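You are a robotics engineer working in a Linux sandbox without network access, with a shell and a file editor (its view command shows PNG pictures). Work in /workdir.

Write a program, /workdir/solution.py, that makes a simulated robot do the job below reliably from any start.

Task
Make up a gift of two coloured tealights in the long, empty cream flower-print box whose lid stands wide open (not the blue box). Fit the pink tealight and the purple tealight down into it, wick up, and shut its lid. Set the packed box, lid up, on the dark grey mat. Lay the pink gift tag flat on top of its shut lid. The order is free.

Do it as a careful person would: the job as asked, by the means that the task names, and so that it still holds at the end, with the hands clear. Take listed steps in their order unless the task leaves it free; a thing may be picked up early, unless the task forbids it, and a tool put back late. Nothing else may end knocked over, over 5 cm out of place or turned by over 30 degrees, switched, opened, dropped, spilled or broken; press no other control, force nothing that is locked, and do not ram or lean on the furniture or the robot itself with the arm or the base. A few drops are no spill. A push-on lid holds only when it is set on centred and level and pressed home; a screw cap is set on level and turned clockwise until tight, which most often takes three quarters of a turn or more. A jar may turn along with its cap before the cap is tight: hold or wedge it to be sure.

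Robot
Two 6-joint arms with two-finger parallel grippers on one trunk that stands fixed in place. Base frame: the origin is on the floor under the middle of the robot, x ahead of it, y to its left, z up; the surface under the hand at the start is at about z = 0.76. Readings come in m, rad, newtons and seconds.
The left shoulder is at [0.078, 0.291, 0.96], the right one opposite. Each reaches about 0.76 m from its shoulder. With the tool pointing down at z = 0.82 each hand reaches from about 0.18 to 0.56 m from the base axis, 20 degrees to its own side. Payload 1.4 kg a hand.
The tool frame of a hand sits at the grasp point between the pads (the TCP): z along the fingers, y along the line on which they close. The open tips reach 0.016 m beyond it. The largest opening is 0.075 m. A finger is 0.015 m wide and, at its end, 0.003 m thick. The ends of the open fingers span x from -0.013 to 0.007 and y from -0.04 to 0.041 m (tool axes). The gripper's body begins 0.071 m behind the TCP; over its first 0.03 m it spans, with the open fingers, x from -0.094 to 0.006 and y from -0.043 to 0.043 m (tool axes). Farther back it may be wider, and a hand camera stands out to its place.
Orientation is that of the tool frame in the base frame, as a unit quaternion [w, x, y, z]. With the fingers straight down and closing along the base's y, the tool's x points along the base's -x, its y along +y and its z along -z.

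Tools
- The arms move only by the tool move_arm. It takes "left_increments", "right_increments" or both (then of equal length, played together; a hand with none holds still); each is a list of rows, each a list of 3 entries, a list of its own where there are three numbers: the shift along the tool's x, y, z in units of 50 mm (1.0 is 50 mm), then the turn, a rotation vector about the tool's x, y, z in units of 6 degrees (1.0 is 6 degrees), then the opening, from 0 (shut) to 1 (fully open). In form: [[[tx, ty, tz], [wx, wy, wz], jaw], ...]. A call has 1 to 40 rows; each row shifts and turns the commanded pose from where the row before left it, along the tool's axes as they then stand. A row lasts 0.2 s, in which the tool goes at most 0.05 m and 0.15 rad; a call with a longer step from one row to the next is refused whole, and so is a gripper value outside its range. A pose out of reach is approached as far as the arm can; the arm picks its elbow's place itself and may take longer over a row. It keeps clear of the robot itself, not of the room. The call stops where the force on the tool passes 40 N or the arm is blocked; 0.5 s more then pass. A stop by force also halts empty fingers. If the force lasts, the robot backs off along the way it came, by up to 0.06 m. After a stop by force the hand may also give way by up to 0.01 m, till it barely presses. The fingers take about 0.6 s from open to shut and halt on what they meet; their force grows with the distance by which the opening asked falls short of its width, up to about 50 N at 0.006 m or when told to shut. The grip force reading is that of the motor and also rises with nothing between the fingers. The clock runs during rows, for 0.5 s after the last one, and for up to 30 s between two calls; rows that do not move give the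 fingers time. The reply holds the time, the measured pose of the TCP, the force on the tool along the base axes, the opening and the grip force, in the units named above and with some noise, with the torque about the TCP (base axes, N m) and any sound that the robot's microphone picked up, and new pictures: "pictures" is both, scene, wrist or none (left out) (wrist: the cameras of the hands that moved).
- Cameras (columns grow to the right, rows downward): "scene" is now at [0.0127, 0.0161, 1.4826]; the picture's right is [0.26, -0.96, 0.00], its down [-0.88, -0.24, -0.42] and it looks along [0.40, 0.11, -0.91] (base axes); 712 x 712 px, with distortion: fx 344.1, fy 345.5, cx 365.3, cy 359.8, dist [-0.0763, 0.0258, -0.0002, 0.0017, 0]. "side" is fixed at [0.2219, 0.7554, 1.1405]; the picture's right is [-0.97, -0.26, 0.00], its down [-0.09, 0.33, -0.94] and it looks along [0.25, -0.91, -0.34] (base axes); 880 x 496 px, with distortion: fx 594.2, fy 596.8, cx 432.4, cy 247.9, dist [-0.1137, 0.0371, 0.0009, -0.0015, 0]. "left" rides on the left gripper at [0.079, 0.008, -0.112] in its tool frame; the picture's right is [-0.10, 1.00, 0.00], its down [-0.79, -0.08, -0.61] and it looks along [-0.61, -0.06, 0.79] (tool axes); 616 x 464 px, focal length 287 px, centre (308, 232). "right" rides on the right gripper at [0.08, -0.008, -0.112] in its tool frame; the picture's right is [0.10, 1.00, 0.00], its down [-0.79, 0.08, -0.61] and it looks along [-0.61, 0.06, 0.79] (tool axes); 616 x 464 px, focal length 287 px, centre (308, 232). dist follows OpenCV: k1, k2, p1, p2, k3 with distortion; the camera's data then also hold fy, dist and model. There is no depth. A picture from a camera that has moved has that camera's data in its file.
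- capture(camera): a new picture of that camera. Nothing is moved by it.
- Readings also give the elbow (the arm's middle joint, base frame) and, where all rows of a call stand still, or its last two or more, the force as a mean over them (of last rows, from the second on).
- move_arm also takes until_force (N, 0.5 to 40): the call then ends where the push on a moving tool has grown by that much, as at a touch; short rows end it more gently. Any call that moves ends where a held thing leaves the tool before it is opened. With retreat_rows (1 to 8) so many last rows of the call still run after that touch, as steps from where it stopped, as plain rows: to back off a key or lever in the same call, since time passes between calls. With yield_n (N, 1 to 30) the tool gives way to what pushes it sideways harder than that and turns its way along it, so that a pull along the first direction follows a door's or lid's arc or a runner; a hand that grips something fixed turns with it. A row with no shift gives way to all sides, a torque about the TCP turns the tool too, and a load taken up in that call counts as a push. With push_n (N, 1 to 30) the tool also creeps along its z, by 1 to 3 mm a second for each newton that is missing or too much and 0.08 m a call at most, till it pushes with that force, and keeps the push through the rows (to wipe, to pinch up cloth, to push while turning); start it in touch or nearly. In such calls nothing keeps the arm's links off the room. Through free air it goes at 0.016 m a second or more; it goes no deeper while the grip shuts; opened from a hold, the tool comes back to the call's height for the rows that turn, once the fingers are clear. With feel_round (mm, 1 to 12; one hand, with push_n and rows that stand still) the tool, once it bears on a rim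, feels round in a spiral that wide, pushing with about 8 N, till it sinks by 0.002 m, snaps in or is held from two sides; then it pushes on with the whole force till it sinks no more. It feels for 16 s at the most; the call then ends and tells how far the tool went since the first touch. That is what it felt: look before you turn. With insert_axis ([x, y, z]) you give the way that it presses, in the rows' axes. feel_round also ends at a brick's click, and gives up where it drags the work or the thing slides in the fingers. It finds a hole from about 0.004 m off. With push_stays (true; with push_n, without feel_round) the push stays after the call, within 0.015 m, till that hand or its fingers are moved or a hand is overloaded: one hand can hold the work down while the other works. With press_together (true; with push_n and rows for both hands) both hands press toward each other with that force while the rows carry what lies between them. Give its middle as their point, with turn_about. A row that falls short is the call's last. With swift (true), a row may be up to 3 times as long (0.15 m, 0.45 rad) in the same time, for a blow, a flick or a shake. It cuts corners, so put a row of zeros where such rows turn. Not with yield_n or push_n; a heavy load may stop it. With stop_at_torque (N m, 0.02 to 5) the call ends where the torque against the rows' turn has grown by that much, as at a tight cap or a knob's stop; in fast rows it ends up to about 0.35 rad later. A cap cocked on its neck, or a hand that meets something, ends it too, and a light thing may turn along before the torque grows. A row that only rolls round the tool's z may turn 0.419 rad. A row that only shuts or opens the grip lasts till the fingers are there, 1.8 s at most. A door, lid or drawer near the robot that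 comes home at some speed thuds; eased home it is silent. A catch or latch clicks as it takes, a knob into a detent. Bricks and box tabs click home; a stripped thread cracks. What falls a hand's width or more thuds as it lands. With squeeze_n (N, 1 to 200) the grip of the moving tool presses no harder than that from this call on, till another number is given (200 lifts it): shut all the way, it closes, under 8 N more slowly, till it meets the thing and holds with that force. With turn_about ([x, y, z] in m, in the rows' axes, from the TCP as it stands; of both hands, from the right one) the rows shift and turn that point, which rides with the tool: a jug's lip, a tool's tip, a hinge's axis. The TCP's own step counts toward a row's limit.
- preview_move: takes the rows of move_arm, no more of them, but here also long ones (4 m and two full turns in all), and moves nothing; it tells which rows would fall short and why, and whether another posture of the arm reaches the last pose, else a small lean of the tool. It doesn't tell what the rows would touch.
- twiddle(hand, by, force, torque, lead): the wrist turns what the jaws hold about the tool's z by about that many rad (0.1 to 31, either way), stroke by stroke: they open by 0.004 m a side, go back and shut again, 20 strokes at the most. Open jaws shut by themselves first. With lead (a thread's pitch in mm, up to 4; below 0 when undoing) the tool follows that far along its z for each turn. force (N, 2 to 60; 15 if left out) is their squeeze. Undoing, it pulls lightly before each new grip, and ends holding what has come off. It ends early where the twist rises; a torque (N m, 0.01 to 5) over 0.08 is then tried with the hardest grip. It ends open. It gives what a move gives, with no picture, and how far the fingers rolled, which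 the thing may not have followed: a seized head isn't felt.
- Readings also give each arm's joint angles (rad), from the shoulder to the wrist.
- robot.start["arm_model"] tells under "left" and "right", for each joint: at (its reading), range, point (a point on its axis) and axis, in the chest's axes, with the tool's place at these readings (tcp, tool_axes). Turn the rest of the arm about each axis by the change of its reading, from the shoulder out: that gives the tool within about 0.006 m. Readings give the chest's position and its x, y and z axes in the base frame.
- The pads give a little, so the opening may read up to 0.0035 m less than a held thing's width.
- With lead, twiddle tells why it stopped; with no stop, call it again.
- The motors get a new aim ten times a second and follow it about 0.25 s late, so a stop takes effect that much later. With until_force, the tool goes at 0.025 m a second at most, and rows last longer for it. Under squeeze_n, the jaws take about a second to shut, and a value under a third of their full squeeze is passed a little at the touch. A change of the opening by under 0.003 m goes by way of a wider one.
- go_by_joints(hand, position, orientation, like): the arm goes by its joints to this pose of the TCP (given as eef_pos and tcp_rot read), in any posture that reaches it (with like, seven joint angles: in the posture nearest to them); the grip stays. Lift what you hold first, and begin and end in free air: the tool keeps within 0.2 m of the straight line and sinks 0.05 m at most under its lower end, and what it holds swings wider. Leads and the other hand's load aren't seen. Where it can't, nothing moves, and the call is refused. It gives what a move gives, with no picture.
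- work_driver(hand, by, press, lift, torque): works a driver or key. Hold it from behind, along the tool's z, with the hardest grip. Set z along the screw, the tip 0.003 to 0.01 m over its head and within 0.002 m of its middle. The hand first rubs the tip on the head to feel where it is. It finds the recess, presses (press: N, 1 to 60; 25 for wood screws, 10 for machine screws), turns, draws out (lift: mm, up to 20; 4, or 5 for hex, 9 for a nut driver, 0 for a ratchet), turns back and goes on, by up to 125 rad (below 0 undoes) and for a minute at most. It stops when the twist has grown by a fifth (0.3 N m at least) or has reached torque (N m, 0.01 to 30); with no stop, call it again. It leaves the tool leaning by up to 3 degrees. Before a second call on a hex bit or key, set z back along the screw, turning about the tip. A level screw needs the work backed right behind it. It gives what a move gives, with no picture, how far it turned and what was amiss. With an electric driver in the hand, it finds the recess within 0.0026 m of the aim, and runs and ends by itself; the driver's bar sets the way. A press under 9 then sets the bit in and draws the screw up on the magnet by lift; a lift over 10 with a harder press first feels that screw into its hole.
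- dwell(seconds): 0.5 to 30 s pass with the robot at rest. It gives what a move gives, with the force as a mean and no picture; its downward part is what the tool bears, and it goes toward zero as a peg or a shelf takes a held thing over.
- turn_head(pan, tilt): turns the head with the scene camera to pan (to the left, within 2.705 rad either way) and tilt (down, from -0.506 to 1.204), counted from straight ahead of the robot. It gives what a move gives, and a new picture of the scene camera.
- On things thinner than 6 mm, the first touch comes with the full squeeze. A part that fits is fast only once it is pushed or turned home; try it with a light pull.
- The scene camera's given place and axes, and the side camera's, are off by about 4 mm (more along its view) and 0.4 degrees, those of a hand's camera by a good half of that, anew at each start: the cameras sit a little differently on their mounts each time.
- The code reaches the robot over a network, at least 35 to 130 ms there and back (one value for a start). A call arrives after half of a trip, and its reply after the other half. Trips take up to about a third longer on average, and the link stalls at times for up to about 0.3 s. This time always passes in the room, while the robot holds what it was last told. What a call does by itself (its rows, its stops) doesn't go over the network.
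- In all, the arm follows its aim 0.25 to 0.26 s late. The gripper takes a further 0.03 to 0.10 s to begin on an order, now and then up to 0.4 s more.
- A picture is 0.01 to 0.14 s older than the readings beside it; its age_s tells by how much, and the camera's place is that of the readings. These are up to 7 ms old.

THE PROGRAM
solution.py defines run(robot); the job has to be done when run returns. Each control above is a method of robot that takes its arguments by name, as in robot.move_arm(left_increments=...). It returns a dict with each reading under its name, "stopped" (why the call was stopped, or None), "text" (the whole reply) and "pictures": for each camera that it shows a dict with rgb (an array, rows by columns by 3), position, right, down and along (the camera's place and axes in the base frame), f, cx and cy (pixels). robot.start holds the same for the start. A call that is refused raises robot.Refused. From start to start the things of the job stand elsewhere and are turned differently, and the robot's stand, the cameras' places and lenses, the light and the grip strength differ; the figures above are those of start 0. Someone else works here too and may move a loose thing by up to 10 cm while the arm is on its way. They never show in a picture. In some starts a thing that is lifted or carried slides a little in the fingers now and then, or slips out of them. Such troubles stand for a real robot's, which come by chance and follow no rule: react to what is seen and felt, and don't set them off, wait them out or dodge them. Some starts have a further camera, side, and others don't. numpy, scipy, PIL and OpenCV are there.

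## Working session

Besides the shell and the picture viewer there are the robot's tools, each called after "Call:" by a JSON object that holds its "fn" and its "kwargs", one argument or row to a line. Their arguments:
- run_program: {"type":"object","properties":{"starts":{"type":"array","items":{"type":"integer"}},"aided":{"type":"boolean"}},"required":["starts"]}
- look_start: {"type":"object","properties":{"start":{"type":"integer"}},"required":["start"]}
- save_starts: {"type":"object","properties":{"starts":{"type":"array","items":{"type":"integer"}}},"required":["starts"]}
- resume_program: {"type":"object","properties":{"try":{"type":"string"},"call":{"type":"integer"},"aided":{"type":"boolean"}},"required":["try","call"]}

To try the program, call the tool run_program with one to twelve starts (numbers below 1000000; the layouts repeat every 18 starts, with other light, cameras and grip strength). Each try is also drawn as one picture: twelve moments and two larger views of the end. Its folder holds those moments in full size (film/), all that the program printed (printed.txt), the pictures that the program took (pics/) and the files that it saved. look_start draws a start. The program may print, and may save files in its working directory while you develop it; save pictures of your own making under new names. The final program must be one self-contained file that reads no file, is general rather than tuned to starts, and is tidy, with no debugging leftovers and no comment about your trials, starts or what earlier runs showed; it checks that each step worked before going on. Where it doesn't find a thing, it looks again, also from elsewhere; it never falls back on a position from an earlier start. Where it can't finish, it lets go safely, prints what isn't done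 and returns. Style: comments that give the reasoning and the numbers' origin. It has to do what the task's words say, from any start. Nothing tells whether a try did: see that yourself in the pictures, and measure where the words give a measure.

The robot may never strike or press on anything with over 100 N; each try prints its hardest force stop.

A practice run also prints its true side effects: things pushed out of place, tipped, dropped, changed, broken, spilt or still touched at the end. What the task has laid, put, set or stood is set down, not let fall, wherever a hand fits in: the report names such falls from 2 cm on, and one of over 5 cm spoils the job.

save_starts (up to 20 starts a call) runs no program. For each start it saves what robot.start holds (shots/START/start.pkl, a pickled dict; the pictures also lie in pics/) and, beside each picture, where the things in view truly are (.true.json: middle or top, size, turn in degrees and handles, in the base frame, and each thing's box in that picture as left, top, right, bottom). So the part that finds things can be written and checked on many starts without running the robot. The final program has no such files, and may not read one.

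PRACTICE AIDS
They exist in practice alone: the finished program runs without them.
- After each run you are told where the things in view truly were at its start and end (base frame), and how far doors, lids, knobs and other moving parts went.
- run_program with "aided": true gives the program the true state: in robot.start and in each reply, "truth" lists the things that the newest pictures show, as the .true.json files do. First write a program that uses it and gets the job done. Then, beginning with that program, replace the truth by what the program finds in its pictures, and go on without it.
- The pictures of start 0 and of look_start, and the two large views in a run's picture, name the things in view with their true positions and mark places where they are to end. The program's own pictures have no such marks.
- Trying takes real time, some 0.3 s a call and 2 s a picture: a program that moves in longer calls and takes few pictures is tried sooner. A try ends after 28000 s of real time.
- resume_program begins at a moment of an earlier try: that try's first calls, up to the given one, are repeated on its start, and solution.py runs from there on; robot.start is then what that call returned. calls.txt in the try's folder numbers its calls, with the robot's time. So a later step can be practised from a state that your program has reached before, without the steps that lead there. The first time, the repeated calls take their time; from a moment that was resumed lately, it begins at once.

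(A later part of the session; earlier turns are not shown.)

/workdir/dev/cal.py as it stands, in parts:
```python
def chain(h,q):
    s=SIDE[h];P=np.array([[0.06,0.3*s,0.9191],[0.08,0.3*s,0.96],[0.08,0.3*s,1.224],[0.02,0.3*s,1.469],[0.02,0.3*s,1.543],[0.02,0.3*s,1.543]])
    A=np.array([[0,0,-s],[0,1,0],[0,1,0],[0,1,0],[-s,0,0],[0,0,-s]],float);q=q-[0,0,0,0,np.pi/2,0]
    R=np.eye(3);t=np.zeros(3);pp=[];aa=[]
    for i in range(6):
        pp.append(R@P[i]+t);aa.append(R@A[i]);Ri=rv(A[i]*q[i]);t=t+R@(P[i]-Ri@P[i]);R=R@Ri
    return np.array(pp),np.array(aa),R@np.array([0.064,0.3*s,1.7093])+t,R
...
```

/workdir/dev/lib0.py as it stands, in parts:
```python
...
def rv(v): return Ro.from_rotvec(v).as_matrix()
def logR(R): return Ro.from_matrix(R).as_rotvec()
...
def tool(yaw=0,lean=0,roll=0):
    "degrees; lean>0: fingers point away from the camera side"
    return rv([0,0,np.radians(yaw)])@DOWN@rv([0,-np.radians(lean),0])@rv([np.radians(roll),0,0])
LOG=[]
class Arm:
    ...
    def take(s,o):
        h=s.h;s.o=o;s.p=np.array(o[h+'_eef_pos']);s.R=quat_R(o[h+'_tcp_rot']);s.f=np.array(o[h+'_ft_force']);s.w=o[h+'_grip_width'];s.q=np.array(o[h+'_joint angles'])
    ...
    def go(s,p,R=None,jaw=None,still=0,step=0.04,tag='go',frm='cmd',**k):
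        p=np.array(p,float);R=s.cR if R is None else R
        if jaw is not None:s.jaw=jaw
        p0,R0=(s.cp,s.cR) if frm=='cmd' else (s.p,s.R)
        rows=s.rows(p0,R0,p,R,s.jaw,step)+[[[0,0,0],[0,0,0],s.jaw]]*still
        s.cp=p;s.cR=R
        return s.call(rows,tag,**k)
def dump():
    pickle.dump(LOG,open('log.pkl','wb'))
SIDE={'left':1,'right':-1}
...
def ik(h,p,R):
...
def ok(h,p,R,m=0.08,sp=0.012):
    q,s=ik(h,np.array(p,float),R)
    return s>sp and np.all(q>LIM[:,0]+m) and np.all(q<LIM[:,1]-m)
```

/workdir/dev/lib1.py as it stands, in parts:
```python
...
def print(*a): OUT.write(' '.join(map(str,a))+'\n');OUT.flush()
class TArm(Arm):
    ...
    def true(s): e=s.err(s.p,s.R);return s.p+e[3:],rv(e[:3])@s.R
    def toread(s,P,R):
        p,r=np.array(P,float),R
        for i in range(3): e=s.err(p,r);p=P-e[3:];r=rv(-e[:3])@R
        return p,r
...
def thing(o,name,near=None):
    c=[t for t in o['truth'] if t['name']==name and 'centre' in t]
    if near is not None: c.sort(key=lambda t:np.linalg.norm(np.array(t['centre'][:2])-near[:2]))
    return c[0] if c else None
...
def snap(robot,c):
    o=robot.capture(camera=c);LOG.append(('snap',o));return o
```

```bash
cd /workdir; d=$(ls -d runs/*|tail -1); grep "====\|TRUTH\|HOVER\|IN ac\|UNRE\|^shut" $d/out.txt | cut -c1-170; ls $d/pics/*left.png | tr '\n' ' '
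```

```text
shut         t=13.2 r p=[ 0.498  -0.051   0.7868] dp=[1.1785 0.6112 7.957 ] dR=[ 0.21 -0.85  0.04] f=[-2.9 -2.7  1.6] w=0.035 g=10.8 stop=None
   TRUTH tealight {'centre': [0.5, -0.061, 0.772], 'yaw': -111.0, 'tilt': 0, 'foot_top_z': [0.765, 0.78]}
   TRUTH tealight {'centre': [0.495, -0.063, 0.825], 'yaw': -111.0, 'tilt': 2, 'foot_top_z': [0.817, 0.834]}
==== roll 0 off 0
   HOVER across -0.27297719370567713 [0.489, 0.028, 0.802] 0
   TRUTH tealight {'centre': [0.487, 0.027, 0.8], 'yaw': -111.0, 'tilt': 1, 'foot_top_z': [0.792, 0.807]}
   TRUTH flowered gift box {'centre': [0.485, 0.055, 0.774], 'yaw': 99.0, 'tilt': 0, 'foot_top_z': [0.765, 0.784]}
   TRUTH flowered gift box lid {'centre': [0.455, 0.05, 0.805], 'now': 120.3}
   IN across -2.4047883399361853 stop stopped in row 2 (right hand): the force on the tool changed by as much as was asked; the commanded pose now lies on the row's line,
   TRUTH flowered gift box {'centre': [0.485, 0.055, 0.774], 'yaw': 99.0, 'tilt': 0, 'foot_top_z': [0.765, 0.784]}
   TRUTH tealight {'centre': [0.486, 0.025, 0.842], 'yaw': -111.0, 'tilt': 0, 'foot_top_z': [0.834, 0.85]}
==== roll 0 off 2
   HOVER across 2.6900878280797382 [0.492, 0.028, 0.805] 0
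   TRUTH tealight {'centre': [0.491, 0.027, 0.799], 'yaw': -111.0, 'tilt': 0, 'foot_top_z': [0.792, 0.807]}
   TRUTH flowered gift box {'centre': [0.485, 0.055, 0.774], 'yaw': 99.0, 'tilt': 0, 'foot_top_z': [0.765, 0.784]}
   TRUTH flowered gift box lid {'centre': [0.455, 0.05, 0.805], 'now': 120.3}
   IN across 1.5459650224443688 stop stopped in row 3 (right hand): the force on the tool changed by as much as was asked; the commanded pose now lies on the row's line, 
   TRUTH flowered gift box {'centre': [0.485, 0.055, 0.774], 'yaw': 99.0, 'tilt': 0, 'foot_top_z': [0.765, 0.784]}
   TRUTH tealight {'centre': [0.483, 0.02, 0.832], 'yaw': -111.0, 'tilt': 2, 'foot_top_z': [0.823, 0.84]}
==== roll 12 off 2
   HOVER across 2.3772188979992763 [0.492, 0.026, 0.802] 11
   TRUTH tealight {'centre': [0.493, 0.026, 0.802], 'yaw': -111.0, 'tilt': 12, 'foot_top_z': [0.79, 0.814]}
   TRUTH flowered gift box {'centre': [0.485, 0.055, 0.774], 'yaw': 99.0, 'tilt': 0, 'foot_top_z': [0.765, 0.784]}
   TRUTH flowered gift box lid {'centre': [0.455, 0.05, 0.805], 'now': 120.3}
   IN across 3.364907238594416 stop stopped in row 2 (right hand): the force on the tool changed by as much as was asked; the commanded pose now lies on the row's line, a
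   TRUTH flowered gift box {'centre': [0.485, 0.055, 0.774], 'yaw': 99.0, 'tilt': 0, 'foot_top_z': [0.765, 0.784]}
   TRUTH tealight {'centre': [0.491, 0.024, 0.83], 'yaw': -111.0, 'tilt': 11, 'foot_top_z': [0.818, 0.842]}
==== roll 12 off -2
   HOVER across -2.717657270016647 [0.487, 0.025, 0.798] 12
   TRUTH tealight {'centre': [0.486, 0.024, 0.793], 'yaw': -111.0, 'tilt': 12, 'foot_top_z': [0.781, 0.805]}
   TRUTH flowered gift box {'centre': [0.483, 0.054, 0.774], 'yaw': 98.0, 'tilt': 0, 'foot_top_z': [0.765, 0.784]}
   TRUTH flowered gift box lid {'centre': [0.454, 0.05, 0.805], 'now': 120.1}
   IN across -3.861780075652016 stop stopped in row 4 (right hand): the force on the tool changed by as much as was asked; the commanded pose now lies on the row's line, 
   TRUTH flowered gift box {'centre': [0.483, 0.054, 0.774], 'yaw': 97.0, 'tilt': 0, 'foot_top_z': [0.765, 0.784]}
   TRUTH tealight {'centre': [0.483, 0.023, 0.822], 'yaw': -112.0, 'tilt': 12, 'foot_top_z': [0.81, 0.835]}
==== roll 12 off 4
   HOVER across 3.2917427593348396 [0.49, 0.024, 0.802] 12
   TRUTH tealight {'centre': [0.488, 0.022, 0.799], 'yaw': -114.0, 'tilt': 12, 'foot_top_z': [0.786, 0.811]}
   TRUTH flowered gift box {'centre': [0.482, 0.054, 0.774], 'yaw': 97.0, 'tilt': 0, 'foot_top_z': [0.765, 0.784]}
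   TRUTH flowered gift box lid {'centre': [0.452, 0.05, 0.805], 'now': 120.1}
   IN across 1.0629117692418992 stop stopped in row 2 (right hand): the force on the tool changed by as much as was asked; the commanded pose now lies on the row's line, 
   TRUTH flowered gift box {'centre': [0.482, 0.054, 0.774], 'yaw': 97.0, 'tilt': 0, 'foot_top_z': [0.765, 0.784]}
   TRUTH tealight {'centre': [0.486, 0.02, 0.83], 'yaw': -114.0, 'tilt': 12, 'foot_top_z': [0.817, 0.842]}
==== roll 12 off -4
   HOVER across -3.5342109587492736 [0.482, 0.025, 0.806] 12
   TRUTH tealight {'centre': [0.481, 0.025, 0.802], 'yaw': -113.0, 'tilt': 12, 'foot_top_z': [0.79, 0.815]}
   TRUTH flowered gift box {'centre': [0.482, 0.054, 0.774], 'yaw': 97.0, 'tilt': 0, 'foot_top_z': [0.765, 0.784]}
   TRUTH flowered gift box lid {'centre': [0.452, 0.05, 0.805], 'now': 120.1}
   IN across -4.526757110390596 stop stopped in row 5 (right hand): the force on the tool changed by as much as was asked; the commanded pose now lies on the row's line, 
   TRUTH flowered gift box {'centre': [0.482, 0.054, 0.774], 'yaw': 97.0, 'tilt': 0, 'foot_top_z': [0.765, 0.784]}
   TRUTH tealight {'centre': [0.479, 0.023, 0.827], 'yaw': -114.0, 'tilt': 12, 'foot_top_z': [0.815, 0.84]}
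==== roll 0 off -3
   HOVER across -6.877457443888685 [0.479, 0.022, 0.796] 1
   TRUTH tealight {'centre': [0.48, 0.022, 0.795], 'yaw': -113.0, 'tilt': 0, 'foot_top_z': [0.787, 0.802]}
   TRUTH flowered gift box {'centre': [0.48, 0.053, 0.777], 'yaw': 97.0, 'tilt': 7, 'foot_top_z': [0.765, 0.788]}
   TRUTH flowered gift box lid {'centre': [0.447, 0.049, 0.803], 'now': 120.4}
   IN across -5.884911292247361 stop stopped in row 4 (right hand): the force on the tool changed by as much as was asked; the commanded pose now lies on the row's line, 
   TRUTH flowered gift box {'centre': [0.481, 0.053, 0.774], 'yaw': 96.0, 'tilt': 0, 'foot_top_z': [0.765, 0.784]}
   TRUTH tealight {'centre': [0.478, 0.021, 0.826], 'yaw': -113.0, 'tilt': 1, 'foot_top_z': [0.818, 0.834]}
runs/005_start0/pics/000_left.png runs/005_start0/pics/021_left.png runs/005_start0/pics/023_left.png runs/005_start0/pics/030_left.png runs/005_start0/pics/032_left.png runs/005_start0/pics/042_left.png runs/005_start0/pics/044_left.png runs/005_start0/pics/051_left.png runs/005_start0/pics/054_left.png runs/005_start0/pics/066_left.png runs/005_start0/pics/068_left.png runs/005_start0/pics/077_left.png runs/005_start0/pics/080_left.png runs/005_start0/pics/092_left.png runs/005_start0/pics/094_left.png 
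```

```bash
cd /workdir; cat > dev/lib2.py <<'E'
BAND=np.array([0.003,0.012,0.009,0.006,0.005,0.005])
def fk(h,q): return chain(h,q)[2:]
class JArm(TArm):
    def __init__(s,robot,h,start):
        super().__init__(robot,h,start);s.lead=np.zeros(6);s.band=BAND.copy()
    def qm(s): return s.q[[0,1,3,4,5,6]]
    def line(s,p,R,jaw=None,step=0.04,tag='line',still=0,comp=1.0,eps=0.0012,press=None,**k):
        if jaw is not None:s.jaw=jaw
        q0=s.qm();p0,R0=fk(s.h,q0);dp=s.p-p0
        w=logR(R0.T@R);n=int(max(1,np.ceil(np.linalg.norm(p-s.p)/step),np.ceil(np.linalg.norm(w)/min(0.12,step*6))))
        Q=[q0]+[ik(s.h,s.p+(p-s.p)*t-dp,R0@rv(w*t))[0] for t in np.arange(1,n+1)/n]
        lead=s.lead.copy();qc=[q0+lead];tot=Q[-1]-q0
        for i in range(n):
            v=Q[i+1]-Q[i];act=(np.abs(v)*n>eps)
            lead=np.where(act,np.sign(v)*np.maximum(s.band*comp,lead*np.sign(v)),lead)
            qc.append(Q[i+1]+lead)
        if press is not None:
            pp,RR=fk(s.h,qc[-1]);qc.append(ik(s.h,pp+press,RR)[0])
        rows=[];a=fk(s.h,qc[0])
        for q in qc[1:]:
            b=fk(s.h,q);rows+=s.rows(*a,*b,s.jaw,0.049,0.148);a=b
        rows+=[[[0,0,0],[0,0,0],s.jaw]]*still
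        o=s.r.move_arm(**{s.h+'_increments':rows},**k);s.take(o);LOG.append((tag,o))
        raw=qc[-1]-s.qm();s.lead=np.clip(raw,-2*s.band,2*s.band) if not o['stopped'] else np.zeros(6)
        if press is not None and not o['stopped']: s.lead=raw
        print(f"{tag:8s} t={o['t']:.1f} {s.h[0]} err={((s.p-p)*1000).round(1)} dR={np.degrees(logR(s.R@R.T)).round(1)} want={(tot*1000).round()} moved={((s.qm()-q0)*1000).round()} lead={(raw*1000).round()} f={s.f} w={s.w} {'STOP '+o['stopped'][:60] if o['stopped'] else ''}")
        return o
    def to(s,P,R=None,jaw=None,fine=0,tol=0.0007,**k):
        s.P=np.array(P,float);s.RR=s.RR if R is None else R
        p,r=s.toread(s.P,s.RR)
        if not ok(s.h,p,r,0.02,0.003): print('UNREACH',ik(s.h,p,r))
        pics=k.pop('pictures',None)
        o=s.line(p,r,jaw,**k,**({'pictures':pics} if pics and not fine else {}))
        for i in range(fine):
            if np.linalg.norm(s.p-p)<tol:break
            o=s.line(p,r,step=0.002,tag='  fine')
        if pics and fine: o=snap(s.r,s.h)
        return o
    def grip(s,jaw,n=5,**k):
        s.jaw=jaw;o=s.r.move_arm(**{s.h+'_increments':[[[0,0,0],[0,0,0],jaw]]*n},**k);q=s.qm();s.take(o);s.lead+=q-s.qm();LOG.append(('grip',o));print('grip',s.w,o[s.h+'_grasp_force'],o['stopped']);return o
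E
cat > dev/e5.py <<'E'
def run(robot):
    rng=np.random.default_rng(1)
    for h in SIDE:
      A=JArm(robot,h,0);s=SIDE[h]
      for c,Rt in (([0.33,0.12*s,0.84],tool(0,0)),([0.47,0.12*s,0.86],tool(9,20))):
        A.to(np.array(c)+[0,0,0.03],Rt)
        for i in range(10):
            print('--')
            A.to(c+rng.uniform(-1,1,3)*0.012,step=0.004,fine=3)
      A.to([0.3,0.35*s,0.92],tool(0,10))
    dump()
E
cat dev/lib0.py dev/cal.py dev/lib1.py dev/lib2.py dev/e5.py > solution.py
```

```text
(no output)
```

Call:
{"fn": "run_program", "kwargs": {
  "starts": [0]
}}

```text
start 0: the program ran to its end; ended at 180 s after 153 calls; force stops 0; side effects: none; picture: runs/006_start0/film.png
truly, at the start (base frame, m): tealight middle [0.5, -0.063, 0.772], turned -110.0 degrees; flowered gift box top [0.485, 0.055, 0.766], turned 99.0 degrees; tealight middle [0.516, 0.274, 0.767], turned -159.0 degrees; flowered gift box lid middle [0.455, 0.05, 0.805], turned to 120.2 degrees (shut 0.0, open 135.0); flowered gift box middle [0.485, 0.055, 0.774], turned 99.0 degrees; piercing mat top [0.312, 0.18, 0.769], turned 148.0 degrees; chipboard tag middle [0.333, -0.18, 0.761], turned 6.0 degrees; piercing mat middle [0.312, 0.18, 0.764], turned 152.0 degrees; peach paper sheet middle [0.495, -0.4, 0.76], its own corners [[0.417, -0.298, 0.761], [0.425, -0.508, 0.76], [0.573, -0.502, 0.76], [0.565, -0.293, 0.76]], 100% lying open; powdered tag middle [0.455, -0.625, 0.761], turned -85.0 degrees; ribbon middle [0.55, 0.137, 0.771], its own corners [[0.52, 0.152, 0.776], [0.52, 0.152, 0.767], [0.531, 0.107, 0.767], [0.53, 0.107, 0.776]], 13% lying open; peach ribbon spool middle [0.552, 0.137, 0.771], turned -90.0 degrees; chipboard tag middle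 [0.465, 0.4, 0.761], turned -82.0 degrees; grid pad middle [0.57, 0.002, 0.762], turned -90.0 degrees; paper piercer middle [0.582, 0.034, 0.77], turned -64.0 degrees; rubber stamp middle [0.63, -0.44, 0.773], turned -80.0 degrees
truly, at the end (base frame, m): tealight middle [0.5, -0.063, 0.772], turned -110.0 degrees; flowered gift box top [0.485, 0.055, 0.766], turned 99.0 degrees; tealight middle [0.516, 0.274, 0.767], turned -159.0 degrees; flowered gift box lid middle [0.455, 0.05, 0.805], turned to 120.2 degrees (shut 0.0, open 135.0); flowered gift box middle [0.485, 0.055, 0.774], turned 99.0 degrees; piercing mat top [0.312, 0.18, 0.769], turned 148.0 degrees; chipboard tag middle [0.333, -0.18, 0.761], turned 6.0 degrees; piercing mat middle [0.312, 0.18, 0.764], turned 152.0 degrees; chipboard tag middle [0.465, 0.4, 0.761], turned -82.0 degrees; peach paper sheet middle [0.495, -0.4, 0.76], its own corners [[0.417, -0.298, 0.761], [0.425, -0.508, 0.76], [0.573, -0.502, 0.76], [0.565, -0.293, 0.76]], 100% lying open; chipboard tag middle [0.54, 0.41, 0.761], turned -96.0 degrees; powdered tag middle [0.455, -0.625, 0.761], turned -85.0 degrees; bone folder middle [0.529, -0.107, 0.768], turned -148.0 degrees; score board middle [0.5, 0.604, 0.767], turned -90.0 degrees; ribbon middle [0.55, 0.137, 0.771], its own corners [[0.52, 0.152, 0.776], [0.52, 0.152, 0.767], [0.531, 0.107, 0.767], [0.53, 0.107, 0.776]], 13% lying open; peach ribbon spool middle [0.552, 0.137, 0.771], turned -90.0 degrees
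truly, parts that move: flowered gift box lid turns from 0 (shut) to 135 (open) degrees: 120.2 at the start, 120.2 to 120.2 on the way, 120.2 at the end
```

```bash
cd /workdir; d=$(ls -d runs/*|tail -1); sed 's/ f=.*//; s/dR=[^]]*]//; s/  */ /g; s/\. / /g; s/\.]/]/g' $d/out.txt | grep -v "^--" | sed -n '1,24p;95,125p'
```

```text
line t=1.4 l err=[-3.5 -1.7 -4.1] want=[ 29 228 219 -467 -30 48] moved=[ 38 230 234 -480 -28 56] lead=[-6 10 -6 7 -7 -3]
line t=4.1 l err=[-1 0.9 -1.1] want=[ -37 45 86 -136 -1 -36] moved=[ -37 49 85 -131 0 -35] lead=[ -6 8 10 -11 -9 -6]
 fine t=4.9 l err=[-1.2 1 -2.7] want=[ 1 -4 0 -4 -1 -1] moved=[ -1 -4 13 -16 -7 -2] lead=[ -4 -12 -3 2 -3 -5]
 fine t=6.0 l err=[-1.1 -0.4 1.2] want=[ 4 -1 -12 12 6 3] moved=[ 3 -7 -9 12 3 2] lead=[ 4 -6 -12 6 8 6]
 fine t=6.8 l err=[ 3 -0.4 1.1] want=[-1 8 -6 2 3 -1] moved=[ -2 11 -16 4 6 5] lead=[-2 9 -2 4 4 1]
line t=8.5 l err=[-1.1 -1 -0.8] want=[ 25 40 -87 51 -4 19] moved=[ 27 36 -78 44 -4 26] lead=[ 1 16 -18 13 -5 -2]
 fine t=9.3 l err=[ 0.6 -0.1 0.8] want=[-3 3 -7 7 -0 -9] moved=[ -4 11 -21 20 -2 -9] lead=[-2 8 -4 -1 -3 -5]
 fine t=10.2 l err=[-1.7 0.6 -2.1] want=[ 2 -7 14 -14 2 1] moved=[ 4 -7 22 -20 4 -3] lead=[ 1 -12 1 0 3 -0]
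 fine t=11.2 l err=[ 0.4 -0.9 2.3] want=[-2 -0 -9 6 -2 4] moved=[ -4 -4 -14 14 -4 7] lead=[-1 -8 -4 -2 -3 2]
line t=12.2 l err=[-0.1 0.7 0.2] want=[ -2 -15 20 -3 2 -6] moved=[ -2 -17 21 -4 4 -2] lead=[ -3 -10 8 -5 3 -9]
 fine t=13.1 l err=[-2.1 1.1 -0.1] want=[ 1 4 -4 2 -2 -3] moved=[ 2 2 0 7 -4 -7] lead=[ -4 14 -13 1 -3 -6]
 fine t=14.2 l err=[ 2.5 -1.3 0.8] want=[ 0 1 -3 -5 2 5] moved=[ 0 5 -12 -3 4 9] lead=[-4 9 -5 -8 3 1]
 fine t=15.2 l err=[-0.5 0 -1.1] want=[-0 -6 12 -4 -2 -5] moved=[-2 -2 12 -6 -4 -4] lead=[ -2 -16 9 -6 -3 -6]
line t=17.0 l err=[ 0.2 -0 -0 ] want=[ 7 -70 102 -33 2 5] moved=[ 11 -73 107 -38 9 9] lead=[ -1 -13 4 -2 -2 1]
line t=18.3 l err=[ 0.9 -1.9 -2.1] want=[-16 32 -21 -9 -7 -16] moved=[-12 40 -26 -14 -7 -9] lead=[ -7 4 -4 -1 -5 -12]
 fine t=19.4 l err=[-1.9 2.4 -1.9] want=[-3 -7 2 8 0 -6] moved=[ -6 -3 7 12 0 -15] lead=[ -3 -16 4 2 -5 -1]
 fine t=20.4 l err=[ 1.6 -1.1 2.2] want=[ 3 -6 -1 -6 0 8] moved=[ 4 -13 -4 -9 -2 7] lead=[ 2 -10 -6 -3 -2 6]
 fine t=21.5 l err=[-1.2 0.2 -0.3] want=[ 0 8 -0 5 2 3] moved=[ 0 11 -2 13 2 3] lead=[ 2 9 -5 -2 5 6]
line t=23.1 l err=[-0.9 0.8 -0.1] want=[ 33 25 -53 18 -1 32] moved=[ 35 30 -57 24 4 33] lead=[ 1 7 -5 -0 0 5]
 fine t=23.9 l err=[-0.1 0.2 0.5] want=[-2 -2 2 -7 -5 -0] moved=[-4 -2 0 -2 -6 2] lead=[ -1 -12 11 -11 -4 3]
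line t=25.2 l err=[-3.9 2.4 -0.6] want=[ 3 -38 21 14 1 -2] moved=[ 4 -40 30 21 2 -2] lead=[ 2 -10 2 -1 -5 -5]
 fine t=26.4 l err=[ 0.8 -1.1 -0.2] want=[-0 3 -8 -8 -1 1] moved=[ 0 5 -13 -8 -3 0] lead=[ 1 10 -4 -6 -3 6]
 fine t=27.3 l err=[-1.8 1.3 -0.6] want=[-1 -3 3 2 2 1] moved=[-2 -2 6 8 3 7] lead=[ 3 -13 6 -0 4 0]
 fine t=28.4 l err=[ 1.7 -0.8 0.6] want=[ 1 -1 -2 -6 -1 -7] moved=[ 2 0 -7 -8 2 -7] lead=[ 2 -14 -4 -4 1 -5]
 fine t=111.4 r err=[-1.2 -0.6 0.9] want=[ -1 -1 -0 -12 -0 -1] moved=[ 0 -8 7 -12 0 0] lead=[ 3 -7 4 -6 5 6]
 fine t=112.3 r err=[1.6 0.7 0.7] want=[-1 6 -5 -1 -0 -0] moved=[ 0 7 -11 0 3 0] lead=[ 3 11 -3 -7 2 6]
 fine t=113.1 r err=[ 0.5 0.6 -0.7] want=[-1 -1 5 -0 -3 -1] moved=[ 0 0 5 -5 -3 0] lead=[ 2 11 9 -2 -5 5]
line t=115.0 r err=[-0.4 0.2 0.5] want=[-17 76 -86 14 -0 -17] moved=[-16 73 -82 14 0 -14] lead=[ -4 15 -13 6 -5 -8]
 fine t=115.8 r err=[ 1.8 1.2 -0.7] want=[-1 1 0 -2 -0 -2] moved=[-1 9 -8 -4 -4 -9] lead=[-4 7 -4 -4 -1 -1]
 fine t=116.9 r err=[-2.4 -2.1 -0.9] want=[ 1 -7 8 2 4 7] moved=[-2 -5 12 9 4 3] lead=[ -1 -14 5 -1 5 9]
 fine t=117.9 r err=[1.7 1.3 1.1] want=[ 1 -3 -1 -10 -0 3] moved=[ 3 -6 -5 -12 0 6] lead=[ 1 -11 -5 -4 5 6]
line t=119.8 r err=[-0.3 -0.8 0.4] want=[ 14 -23 89 -57 -0 13] moved=[ 12 -24 90 -54 0 8] lead=[ 5 -11 8 -9 5 11]
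 fine t=120.6 r err=[-1.2 -0.2 -0.1] want=[ 1 1 0 -4 -0 3] moved=[ 4 0 2 -4 0 4] lead=[ 2 -11 7 -8 4 9]
 fine t=121.5 r err=[ 0.2 -0.8 0.6] want=[-2 3 -5 1 -0 1] moved=[ -4 5 -10 12 1 3] lead=[-1 10 -4 -5 3 7]
 fine t=122.3 r err=[-1.5 -0.7 -1.1] want=[ 2 -4 8 -12 -1 -3] moved=[ 4 -3 12 -12 0 -1] lead=[ 1 -13 5 -6 2 -7]
line t=124.6 r err=[-1.2 0.4 1.1] want=[-65 -14 -50 60 -1 -64] moved=[-61 -14 -54 68 0 -65] lead=[ -7 -13 -5 -2 1 -6]
 fine t=125.5 r err=[ 1 0.5 -0.1] want=[-3 1 3 -8 -1 1] moved=[ -4 0 3 -12 0 -3] lead=[ -5 -12 9 -2 0 -2]
 fine t=126.3 r err=[-2 -1.4 -0.4] want=[-1 0 -0 5 -1 3] moved=[ 0 -2 6 9 2 3] lead=[ -6 -10 3 2 -3 5]
 fine t=127.3 r err=[1.9 0.6 1.1] want=[-1 1 -4 -5 -3 -0] moved=[-5 0 -9 -7 -7 0] lead=[-2 -9 -4 -4 -1 5]
line t=129.4 r err=[-0.7 0 1.3] want=[ 46 -11 76 -57 4 41] moved=[ 49 -18 80 -58 7 45] lead=[-0 -5 5 -5 2 1]
 fine t=130.3 r err=[1.9 0.1 0.7] want=[-3 8 -5 1 -3 -3] moved=[-5 7 -7 -2 -9 -8] lead=[-1 13 -7 -2 1 -0]
 fine t=131.4 r err=[-3.6 -0.6 -1.3] want=[5 0 3 3 6 7] moved=[5 4 7 7 4 8] lead=[3 9 5 2 7 4]
 fine t=132.4 r err=[ 1.7 -1.1 0.7] want=[-3 -1 -5 -5 2 -4] moved=[-7 -4 -7 -3 3 -8] lead=[ 1 -9 -7 -8 6 -1]
line t=134.0 r err=[2.6 3.6 3.2] want=[-107 118 -411 -48 93 -274] moved=[-103 124 -433 -37 93 -271] lead=[ -7 6 13 -17 6 -8]
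line t=136.7 r err=[ 0.7 -2.7 -0.8] want=[ -25 31 99 -126 -7 -23] moved=[ -30 30 107 -136 -11 -29] lead=[-1 13 5 -2 -1 -2]
 fine t=137.7 r err=[1.1 0.5 0.6] want=[ 7 3 -10 10 5 8] moved=[ 6 9 -19 16 2 8] lead=[4 8 0 0 8 5]
 fine t=138.8 r err=[ 1.3 -0.4 -0.9] want=[ 1 -5 12 -8 3 -0] moved=[ 0 -4 12 -12 4 -1] lead=[ 5 -13 9 -2 7 5]
 fine t=139.6 r err=[-3 -1.8 -1.4] want=[ 1 -3 1 4 -1 1] moved=[ 1 -5 9 8 0 1] lead=[ 6 -12 1 2 6 5]
line t=141.1 r err=[-0.8 1.5 -2.4] want=[ 21 -49 70 -29 6 20] moved=[ 25 -42 64 -24 7 19] lead=[ 2 -19 15 -11 4 6]
 fine t=142.1 r err=[-0.9 -0.3 -0.1] want=[-5 -8 4 -2 -2 -0] moved=[ -5 -16 19 -16 -4 4] lead=[ -3 -11 -1 4 -3 2]
 fine t=142.9 r err=[ 0.8 -0.3 1.8] want=[ 1 9 -15 13 3 -4] moved=[ -2 6 -15 12 0 -2] lead=[ 1 15 -9 7 8 -7]
 fine t=144.0 r err=[-0.5 0.2 -4.3] want=[ 2 3 2 -1 2 -2] moved=[ 3 7 10 -15 0 -3] lead=[ 2 11 1 8 10 -6]
line t=145.2 r err=[ 0.9 -0.9 0.9] want=[ 17 20 -45 29 8 18] moved=[ 13 15 -38 21 4 15] lead=[ 7 17 -16 15 14 8]
 fine t=146.1 r err=[ 0.5 0.6 -0.5] want=[ 4 3 -3 4 4 3] moved=[ 8 13 -18 17 12 4] lead=[ 2 7 -1 -1 2 6]
 fine t=146.9 r err=[-1.7 -1.2 -2.7] want=[ -3 -9 13 -11 -8 -1] moved=[ -5 -6 19 -12 -7 3] lead=[ -1 -15 3 -5 -6 2]
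```

```bash
cd /workdir; cat > dev/e6.py <<'E'
def run(robot):
    A=Arm(robot,'right');h='right'
    A.go([0.40,-0.12,0.85],tool(0,10),still=2)
    qc=ik(h,A.cp,A.cR)[0]
    for j,amp,nrow in ((0,3,1),(1,6,1),(2,6,1),(3,4,1),(1,12,4),(2,12,4),(3,8,4)):
        P,Ax,p,R=chain(h,qc);J=np.cross(Ax[j],p-P[j]);p0=A.p.copy();out=[];side=[];c=0
        for sg in ([1]*5+[-1]*8+[1]*6+[-1]*3 if nrow==1 else [1]*3+[-1]*5+[1]*4+[-1]*2):
            rows=[]
            for r in range(nrow):
                a=fk(h,qc);qc[j]+=sg*amp/1000/nrow;b=fk(h,qc);rows+=A.rows(*a,*b,1.0)
            c+=sg*amp;o=robot.move_arm(right_increments=rows);A.take(o)
            m=(A.p-p0)@J/(J@J);out.append(f'{c}:{m*1000:.1f}');side.append(np.linalg.norm(A.p-p0-m*J)*1000)
        print('J',j+1,'arm',round(np.linalg.norm(J),3),' '.join(out),'side',np.round(max(side),1))
E
cat dev/lib0.py dev/cal.py dev/lib1.py dev/lib2.py dev/e6.py > solution.py
```

```text
(no output)
```

Call:
{"fn": "run_program", "kwargs": {
  "starts": [0],
  "aided": true
}}

```text
start 0: the program ran to its end; ended at 139 s after 131 calls; force stops 0; side effects: none; picture: runs/007_start0/film.png
truly, at the start (base frame, m): tealight middle [0.5, -0.063, 0.772], turned -110.0 degrees; flowered gift box top [0.485, 0.055, 0.766], turned 99.0 degrees; tealight middle [0.516, 0.274, 0.767], turned -159.0 degrees; flowered gift box lid middle [0.455, 0.05, 0.805], turned to 120.2 degrees (shut 0.0, open 135.0); flowered gift box middle [0.485, 0.055, 0.774], turned 99.0 degrees; piercing mat top [0.312, 0.18, 0.769], turned 148.0 degrees; chipboard tag middle [0.333, -0.18, 0.761], turned 6.0 degrees; piercing mat middle [0.312, 0.18, 0.764], turned 152.0 degrees; peach paper sheet middle [0.495, -0.4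, 0.76], its own corners [[0.417, -0.298, 0.761], [0.425, -0.508, 0.76], [0.573, -0.502, 0.76], [0.565, -0.293, 0.76]], 100% lying open; powdered tag middle [0.455, -0.625, 0.761], turned -85.0 degrees; ribbon middle [0.55, 0.137, 0.771], its own corners [[0.52, 0.152, 0.776], [0.52, 0.152, 0.767], [0.531, 0.107, 0.767], [0.53, 0.107, 0.776]], 13% lying open; peach ribbon spool middle [0.552, 0.137, 0.771], turned -90.0 degrees; chipboard tag middle [0.465, 0.4, 0.761], turned -82.0 degrees; grid pad middle [0.57, 0.002, 0.762], turned -90.0 degrees; paper piercer middle [0.582, 0.034, 0.77], turned -64.0 degrees; rubber stamp middle [0.63, -0.44, 0.773], turned -80.0 degrees
truly, at the end (base frame, m): tealight middle [0.5, -0.063, 0.772], turned -110.0 degrees; flowered gift box top [0.485, 0.055, 0.766], turned 99.0 degrees; tealight middle [0.516, 0.274, 0.767], turned -159.0 degrees; flowered gift box lid middle [0.455, 0.05, 0.805], turned to 120.2 degrees (shut 0.0, open 135.0); flowered gift box middle [0.485, 0.055, 0.774], turned 99.0 degrees; piercing mat top [0.312, 0.18, 0.769], turned 148.0 degrees; chipboard tag middle [0.333, -0.18, 0.761], turned 6.0 degrees; bone folder middle [0.529, -0.107, 0.768], turned -148.0 degrees; ball stylus middle [0.559, -0.132, 0.77], turned -164.0 degrees; grid pad middle [0.57, 0.002, 0.762], turned -90.0 degrees; piercing mat middle [0.312, 0.18, 0.764], turned 152.0 degrees; tape runner middle [0.635, -0.178, 0.773], turned 6.0 degrees; paper piercer middle [0.582, 0.034, 0.77], turned -64.0 degrees; finished gift middle [0.646, -0.042, 0.782], turned -132.0 degrees; peach paper sheet middle [0.495, -0.4, 0.76], its own corners [[0.417, -0.298, 0.761], [0.425, -0.508, 0.76], [0.573, -0.502, 0.76], [0.565, -0.293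, 0.76]], 100% lying open; ribbon middle [0.55, 0.137, 0.771], its own corners [[0.52, 0.152, 0.776], [0.52, 0.152, 0.767], [0.531, 0.107, 0.767], [0.53, 0.107, 0.776]], 13% lying open
truly, parts that move: flowered gift box lid turns from 0 (shut) to 135 (open) degrees: 120.2 at the start, 120.2 to 120.2 on the way, 120.2 at the end
```

```bash
cd /workdir; d=$(ls -d runs/*|tail -1); cat $d/out.txt
```

```text
go           t=2.8 r p=[ 0.3972 -0.1228  0.8512] dp=[-2.8 -2.8  1.2] dR=[ 0.32 -0.1   0.26] f=[-3.5 -3.2  0.4] w=0.0752 g=0.1 stop=None
J 1 arm 0.385 3:2.5 6:8.4 9:11.4 12:11.6 15:15.7 12:15.4 9:11.3 6:11.4 3:9.4 0:8.2 -3:3.7 -6:1.6 -9:0.7 -6:1.1 -3:4.4 0:6.0 3:5.8 6:6.6 9:7.8 6:6.8 3:5.8 0:2.0 side 4.4
J 2 arm 0.381 6:0.7 12:1.6 18:8.4 24:14.9 30:18.8 24:20.8 18:20.7 12:20.2 6:20.4 0:18.0 -6:7.7 -12:4.3 -18:-2.3 -12:-1.4 -6:-0.2 0:0.2 6:1.3 12:1.6 18:9.4 12:7.9 6:8.4 0:5.9 side 2.0
J 3 arm 0.411 6:-0.8 12:5.8 18:9.9 24:13.2 30:17.5 24:18.4 18:17.3 12:7.5 6:1.8 0:-3.8 -6:-7.0 -12:-15.8 -18:-24.5 -12:-19.7 -6:-7.0 0:-6.4 6:-2.0 12:3.3 18:13.1 12:12.9 6:5.7 0:-0.9 side 1.2
J 4 arm 0.245 4:-0.4 8:1.3 12:3.1 16:12.4 20:13.4 16:16.3 12:14.1 8:12.5 4:-1.1 0:-4.5 -4:-5.1 -8:-5.3 -12:-15.5 -8:-13.5 -4:-13.7 0:-7.7 4:-6.7 8:3.9 12:3.7 8:3.9 4:0.0 0:0.2 side 1.6
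J 2 arm 0.381 12:2.5 24:12.9 36:21.6 24:20.6 12:18.7 0:7.0 -12:-1.3 -24:-15.1 -12:-13.0 0:-10.9 12:0.5 24:9.8 12:9.1 0:8.0 side 2.1
J 3 arm 0.411 12:4.2 24:21.0 36:26.4 24:26.2 12:13.6 0:-2.5 -12:-10.6 -24:-20.6 -12:-13.3 0:-3.3 12:2.1 24:16.5 12:13.6 0:2.4 side 1.4
J 4 arm 0.245 8:-0.9 16:8.2 24:13.9 16:8.4 8:4.0 0:-7.7 -8:-17.2 -16:-22.8 -8:-13.4 0:-7.5 8:0.6 16:8.1 8:3.0 0:-5.1 side 2.1
```

```bash
cd /workdir; sed -i 's/comp=1.0,eps=0.0012/comp=0.75,eps=0.0025/' dev/lib2.py; cat > dev/e7.py <<'E'
def boxframe(o):
    b=thing(o,'flowered gift box');a=np.radians(b['yaw']);return np.array(b['centre']),np.array([np.cos(a),np.sin(a),0]),np.array([np.sin(a),-np.cos(a),0]),b
def rel(o,near,txt):
    bc,u,v,b=boxframe(o);t=thing(o,'tealight',near);d=np.array(t['centre'])-bc
    print(f"   ## {txt}: along {d@u*1000:.1f} across {d@v*1000:.1f} foot {t['foot_top_z'][0]} tilt {t['tilt']} | box {b['centre']} yaw {b['yaw']} tilt {b['tilt']} lid {thing(o,'flowered gift box lid')['now']}");return np.array(t['centre'])
def run(robot):
    L=JArm(robot,'left',0);R=JArm(robot,'right',0);Z=np.array([0,0,1.])
    L.to([0.3,0.35,0.92],tool(0,10))
    c=np.array([0.5,-0.063,0.772]);lean=25;th=13;yaw=9
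    R.to(c+[-0.02,0,0.08],tool(9,lean),jaw=0.65)
    L.to([0.485,0.22,0.86],tool(-81,15))
    for off,dz in ((0,0),(3,0),(-3,0),(0,2),(0,-2),(-3,-2),(3,2)):
        print('==== off',off,'dz',dz)
        Rp=tool(yaw,lean);g=c+Z*0.001-Rp@[0,0,0.009]
        R.to(g+Z*0.04,Rp,jaw=0.62,step=0.02);R.to(g,step=0.005,fine=2,tol=0.0015)
        o=R.grip(0,6,squeeze_n=12)
        o=R.to(g+Z*0.05,step=0.01,pictures='wrist');t=rel(o,g,'held')
        P,RR=R.true();hold=RR.T@(t-P);print('hold',hold*1000)
        bc,u,v,b=boxframe(o);yaw=b['yaw']-90;Rt=tool(yaw,lean-th);tt=rv(u*np.radians(th))
        low=tt@(v*0.018-Z*0.0075)
        def at(a,h): 
            e=bc-u*0.035+v*(a+off)/1000;e[2]=0.784+(dz-h)/1000
            return e-low-Rt@hold
        R.to(at(14,-20),Rt,step=0.02);R.to(at(14,-6),step=0.004,fine=2,tol=0.001)
        o=R.to(at(14,4.5),step=0.003,pictures='wrist');rel(o,R.P,'dip');snap(robot,'left')
        o=R.to(at(22.5,4.5),step=0.003,pictures='wrist');rel(o,R.P,'push')
        o=R.to(at(23,14),step=0.003,pictures='wrist');rel(o,R.P,'down');snap(robot,'left')
        o=R.grip(0.6,3,pictures='wrist');rel(o,R.P,'open')
        o=R.to(R.P+Z*0.05,step=0.01,pictures='wrist');c=rel(o,R.P,'UP');snap(robot,'left')
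    dump()
E
cat dev/lib0.py dev/cal.py dev/lib1.py dev/lib2.py dev/e7.py > solution.py
```

```text
(no output)
```

Call:
{"fn": "run_program", "kwargs": {
  "starts": [0],
  "aided": true
}}

```text
start 0: the program ran to its end; ended at 180 s after 129 calls; force stops 6, the hardest at 40 N; side effects: none; picture: runs/008_start0/film.png
truly, at the start (base frame, m): tealight middle [0.5, -0.063, 0.772], turned -110.0 degrees; flowered gift box top [0.485, 0.055, 0.766], turned 99.0 degrees; tealight middle [0.516, 0.274, 0.767], turned -159.0 degrees; flowered gift box lid middle [0.455, 0.05, 0.805], turned to 120.2 degrees (shut 0.0, open 135.0); flowered gift box middle [0.485, 0.055, 0.774], turned 99.0 degrees; piercing mat top [0.312, 0.18, 0.769], turned 148.0 degrees; chipboard tag middle [0.333, -0.18, 0.761], turned 6.0 degrees; piercing mat middle [0.312, 0.18, 0.764], turned 152.0 degrees; peach paper sheet middle [0.495, -0.4, 0.76], its own corners [[0.417, -0.298, 0.761], [0.425, -0.508, 0.76], [0.573, -0.502, 0.76], [0.565, -0.293, 0.76]], 100% lying open; powdered tag middle [0.455, -0.625, 0.761], turned -85.0 degrees; ribbon middle [0.55, 0.137, 0.771], its own corners [[0.52, 0.152, 0.776], [0.52, 0.152, 0.767], [0.531, 0.107, 0.767], [0.53, 0.107, 0.776]], 13% lying open; peach ribbon spool middle [0.552, 0.137, 0.771], turned -90.0 degrees; chipboard tag middle [0.465, 0.4, 0.761], turned -82.0 degrees; grid pad middle [0.57, 0.002, 0.762], turned -90.0 degrees; paper piercer middle [0.582, 0.034, 0.77], turned -64.0 degrees; rubber stamp middle [0.63, -0.44, 0.773], turned -80.0 degrees
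truly, at the end (base frame, m): tealight middle [0.461, 0.013, 0.784], turned -94.0 degrees; flowered gift box top [0.459, 0.053, 0.766], turned 86.0 degrees; tealight middle [0.516, 0.274, 0.767], turned -159.0 degrees; flowered gift box lid middle [0.425, 0.055, 0.801], turned to 135.0 degrees (shut 0.0, open 135.0); flowered gift box middle [0.459, 0.053, 0.774], turned 86.0 degrees; piercing mat top [0.312, 0.18, 0.769], turned 148.0 degrees; chipboard tag middle [0.333, -0.18, 0.761], turned 6.0 degrees; grid pad middle [0.57, 0.002, 0.762], turned -90.0 degrees; ribbon middle [0.55, 0.137, 0.771], its own corners [[0.52, 0.152, 0.776], [0.52, 0.152, 0.767], [0.531, 0.107, 0.767], [0.53, 0.107, 0.776]], 13% lying open; peach ribbon spool middle [0.552, 0.137, 0.771], turned -90.0 degrees; paper piercer middle [0.582, 0.034, 0.77], turned -64.0 degrees; bone folder middle [0.529, -0.106, 0.768], turned -148.0 degrees; ball stylus middle [0.559, -0.132, 0.77], turned -164.0 degrees; bead pot lid middle [0.66, 0.257, 0.784], turned -90.0 degrees; bead pot middle [0.663, 0.257, 0.773], turned -90.0 degrees; finished gift middle [0.646, -0.042, 0.782], turned -132.0 degrees
truly, parts that move: flowered gift box lid turns from 0 (shut) to 135 (open) degrees: 120.2 at the start, 120.2 to 135 on the way, 135 at the end
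```

```bash
cd /workdir; d=$(ls -d runs/*|tail -1); grep "====\|##\|UNRE\|^hold\|STOP" $d/out.txt | cut -c1-170
```

```text
==== off 0 dz 0
   ## held: along -116.9 across -35.7 foot 0.765 tilt 0 | box [0.485, 0.055, 0.774] yaw 99.0 tilt 0 lid 120.3
hold [42.7385  4.2615 37.7519]
UNREACH (array([0.616 , 1.2937, 0.2402, 1.3557, 1.6506, 0.4833]), np.float64(-0.02856448573421544))
UNREACH (array([0.6164, 1.3186, 0.2402, 1.3306, 1.6507, 0.4837]), np.float64(-0.024877986182112344))
  fine   t=25.3 r err=[-39.8 -27.8 -45.3] dR=[-4.1  6.1  0.2] want=[  -1.   40. -179.   87.    2.    1.] moved=[ -2.  35. -14.  56.   0.  -1.] lead=[   6.   -4. -183.   2
  fine   t=27.0 r err=[-46.5 -32.3 -52.8] dR=[-5.2  7.5  0.2] want=[  -0.    5. -165.   31.    2.    1.] moved=[  2. -12.  52.  -9.   0.   0.] lead=[  -2.    8. -224.   3
UNREACH (array([0.6167, 1.3375, 0.2402, 1.3116, 1.6507, 0.484 ]), np.float64(-0.022335251906734577))
line     t=28.7 r err=[-43.2 -31.4 -37.6] dR=[-4.7  7.   0. ] want=[  -0.   35. -217.   23.    2.    3.] moved=[ -4.   4. -24.   7.  -1.   1.] lead=[   4.   22. -200.   1
   ## dip: along -117.4 across -25.7 foot 0.765 tilt 0 | box [0.475, 0.054, 0.786] yaw 99.0 tilt 46 lid 135.0
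UNREACH (array([0.61  , 1.3408, 0.2402, 1.3078, 1.6495, 0.4774]), np.float64(-0.029719996887520028))
line     t=31.1 r err=[-56.4 -35.8 -46.6] dR=[-5.7  8.4 -0.1] want=[  -5.   35. -193.   10.    1.   -6.] moved=[ 0. 20. -7. 15.  0.  0.] lead=[  -7.    6. -193.   -9.    
   ## push: along -117.3 across -26.7 foot 0.765 tilt 0 | box [0.476, 0.054, 0.786] yaw 99.0 tilt 46 lid 135.0
UNREACH (array([0.6099, 1.358 , 0.2402, 1.2904, 1.6495, 0.4773]), np.float64(-0.028052237048321826))
line     t=32.4 r err=[-54.1 -33.9 -32. ] dR=[-5.1  7.5  0.1] want=[  -5.   31. -186.  -20.    1.   -7.] moved=[  0. -10.   3.  -8.   0.   0.] lead=[  -7.   32. -196.  -1
   ## down: along -117.1 across -27.7 foot 0.765 tilt 0 | box [0.477, 0.054, 0.786] yaw 99.0 tilt 48 lid 135.0
   ## open: along -117.6 across -29.9 foot 0.765 tilt 0 | box [0.477, 0.055, 0.786] yaw 100.0 tilt 52 lid 135.0
UNREACH (array([0.6086, 1.2702, 0.2402, 1.3789, 1.6492, 0.476 ]), np.float64(-0.040851192726957586))
line     t=35.2 r err=[-53.8 -33.4 -81.4] dR=[-4.9  7.4 -0. ] want=[  -6.  -30. -184.   84.    1.   -7.] moved=[ 0. 18. -2. 11.  0.  0.] lead=[  -8.  -57. -189.   69.    
   ## UP: along -117.4 across -30.9 foot 0.765 tilt 0 | box [0.478, 0.055, 0.786] yaw 100.0 tilt 50 lid 135.0
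==== off 3 dz 0
   ## held: along -115.3 across -35.7 foot 0.808 tilt 2 | box [0.476, 0.055, 0.787] yaw 101.0 tilt 61 lid 133.5
hold [ 1.788   2.4577 11.5979]
   ## dip: along -34.2 across 15.8 foot 0.781 tilt 8 | box [0.462, 0.052, 0.778] yaw 87.0 tilt 13 lid 130.5
   ## push: along -33.2 across 15.8 foot 0.778 tilt 8 | box [0.468, 0.052, 0.784] yaw 87.0 tilt 36 lid 135.0
   ## down: along -34.2 across 16.8 foot 0.777 tilt 7 | box [0.468, 0.053, 0.784] yaw 87.0 tilt 37 lid 135.0
   ## open: along -33.3 across 14.8 foot 0.772 tilt 18 | box [0.468, 0.053, 0.784] yaw 87.0 tilt 35 lid 135.0
UNREACH (array([0.6481, 1.2712, 0.3271, 1.2904, 1.65  , 0.4804]), np.float64(0.00048688585327927303))
   ## UP: along -31.1 across -1.4 foot 0.762 tilt 90 | box [0.459, 0.053, 0.774] yaw 87.0 tilt 0 lid 135.0
==== off -3 dz 0
   ## held: along -28.2 across -3.5 foot 0.811 tilt 90 | box [0.459, 0.053, 0.774] yaw 87.0 tilt 0 lid 135.0
hold [0.3673 3.889  8.2603]
   ## dip: along -35.5 across -5.5 foot 0.769 tilt 77 | box [0.458, 0.053, 0.774] yaw 86.0 tilt 0 lid 135.0
   ## push: along -32.8 across 4.3 foot 0.773 tilt 78 | box [0.458, 0.053, 0.774] yaw 86.0 tilt 0 lid 135.0
   ## down: along -34.8 across 4.4 foot 0.763 tilt 78 | box [0.458, 0.053, 0.774] yaw 86.0 tilt 0 lid 135.0
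   ## open: along -36.1 across 0.5 foot 0.761 tilt 90 | box [0.458, 0.053, 0.774] yaw 86.0 tilt 0 lid 135.0
   ## UP: along -36.1 across 0.5 foot 0.761 tilt 90 | box [0.458, 0.053, 0.774] yaw 86.0 tilt 0 lid 135.0
==== off 0 dz 2
   ## held: along -33.1 across 0.3 foot 0.813 tilt 90 | box [0.458, 0.053, 0.774] yaw 86.0 tilt 0 lid 135.0
hold [ 0.5728  3.2997 10.8228]
   ## dip: along -35.4 across -4.5 foot 0.774 tilt 77 | box [0.458, 0.053, 0.774] yaw 86.0 tilt 0 lid 135.0
   ## push: along -32.6 across 6.3 foot 0.777 tilt 78 | box [0.458, 0.053, 0.774] yaw 86.0 tilt 0 lid 135.0
   ## down: along -32.6 across 6.3 foot 0.765 tilt 78 | box [0.458, 0.053, 0.774] yaw 86.0 tilt 0 lid 135.0
   ## open: along -35.0 across 1.4 foot 0.761 tilt 90 | box [0.458, 0.053, 0.774] yaw 86.0 tilt 0 lid 135.0
   ## UP: along -35.0 across 1.4 foot 0.761 tilt 90 | box [0.458, 0.053, 0.774] yaw 86.0 tilt 0 lid 135.0
==== off 0 dz -2
   ## held: along -31.8 across 4.2 foot 0.812 tilt 90 | box [0.458, 0.053, 0.774] yaw 86.0 tilt 0 lid 135.0
hold [-2.5034  4.514   8.4228]
   ## dip: along -35.1 across -0.6 foot 0.772 tilt 77 | box [0.458, 0.053, 0.774] yaw 86.0 tilt 0 lid 135.0
   ## push: along -36.7 across 5.6 foot 0.768 tilt 77 | box [0.458, 0.053, 0.774] yaw 86.0 tilt 0 lid 135.0
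   ## down: along -37.8 across 4.6 foot 0.762 tilt 77 | box [0.458, 0.053, 0.774] yaw 86.0 tilt 0 lid 135.0
   ## open: along -37.0 across 0.6 foot 0.762 tilt 90 | box [0.458, 0.053, 0.774] yaw 86.0 tilt 0 lid 135.0
   ## UP: along -37.0 across 0.6 foot 0.762 tilt 90 | box [0.458, 0.053, 0.774] yaw 86.0 tilt 0 lid 135.0
==== off -3 dz -2
   ## held: along -34.3 across -2.6 foot 0.806 tilt 90 | box [0.458, 0.053, 0.774] yaw 86.0 tilt 0 lid 135.0
hold [ 4.0167  4.3815 10.7428]
   ## dip: along -36.3 across -3.5 foot 0.77 tilt 78 | box [0.458, 0.053, 0.774] yaw 86.0 tilt 0 lid 135.0
   ## push: along -33.0 across 1.3 foot 0.767 tilt 78 | box [0.458, 0.053, 0.774] yaw 86.0 tilt 0 lid 135.0
   ## down: along -35.0 across 1.4 foot 0.762 tilt 77 | box [0.458, 0.053, 0.774] yaw 86.0 tilt 0 lid 135.0
   ## open: along -34.3 across -2.6 foot 0.763 tilt 90 | box [0.458, 0.053, 0.774] yaw 86.0 tilt 0 lid 135.0
   ## UP: along -36.3 across -2.5 foot 0.762 tilt 90 | box [0.458, 0.053, 0.774] yaw 86.0 tilt 0 lid 135.0
==== off 3 dz 2
   ## held: along -33.4 across -4.7 foot 0.812 tilt 90 | box [0.458, 0.052, 0.774] yaw 86.0 tilt 0 lid 135.0
hold [0.6733 4.5086 6.8491]
   ## dip: along -37.0 across 0.6 foot 0.77 tilt 77 | box [0.458, 0.052, 0.774] yaw 86.0 tilt 0 lid 135.0
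   ## push: along -35.6 across 7.5 foot 0.769 tilt 77 | box [0.458, 0.052, 0.774] yaw 86.0 tilt 0 lid 135.0
   ## down: along -36.5 across 8.6 foot 0.763 tilt 77 | box [0.458, 0.052, 0.775] yaw 86.0 tilt 2 lid 135.0
   ## open: along -39.8 across 4.8 foot 0.761 tilt 89 | box [0.459, 0.053, 0.775] yaw 86.0 tilt 1 lid 135.0
   ## UP: along -39.8 across 4.8 foot 0.761 tilt 90 | box [0.459, 0.053, 0.774] yaw 86.0 tilt 0 lid 135.0
```

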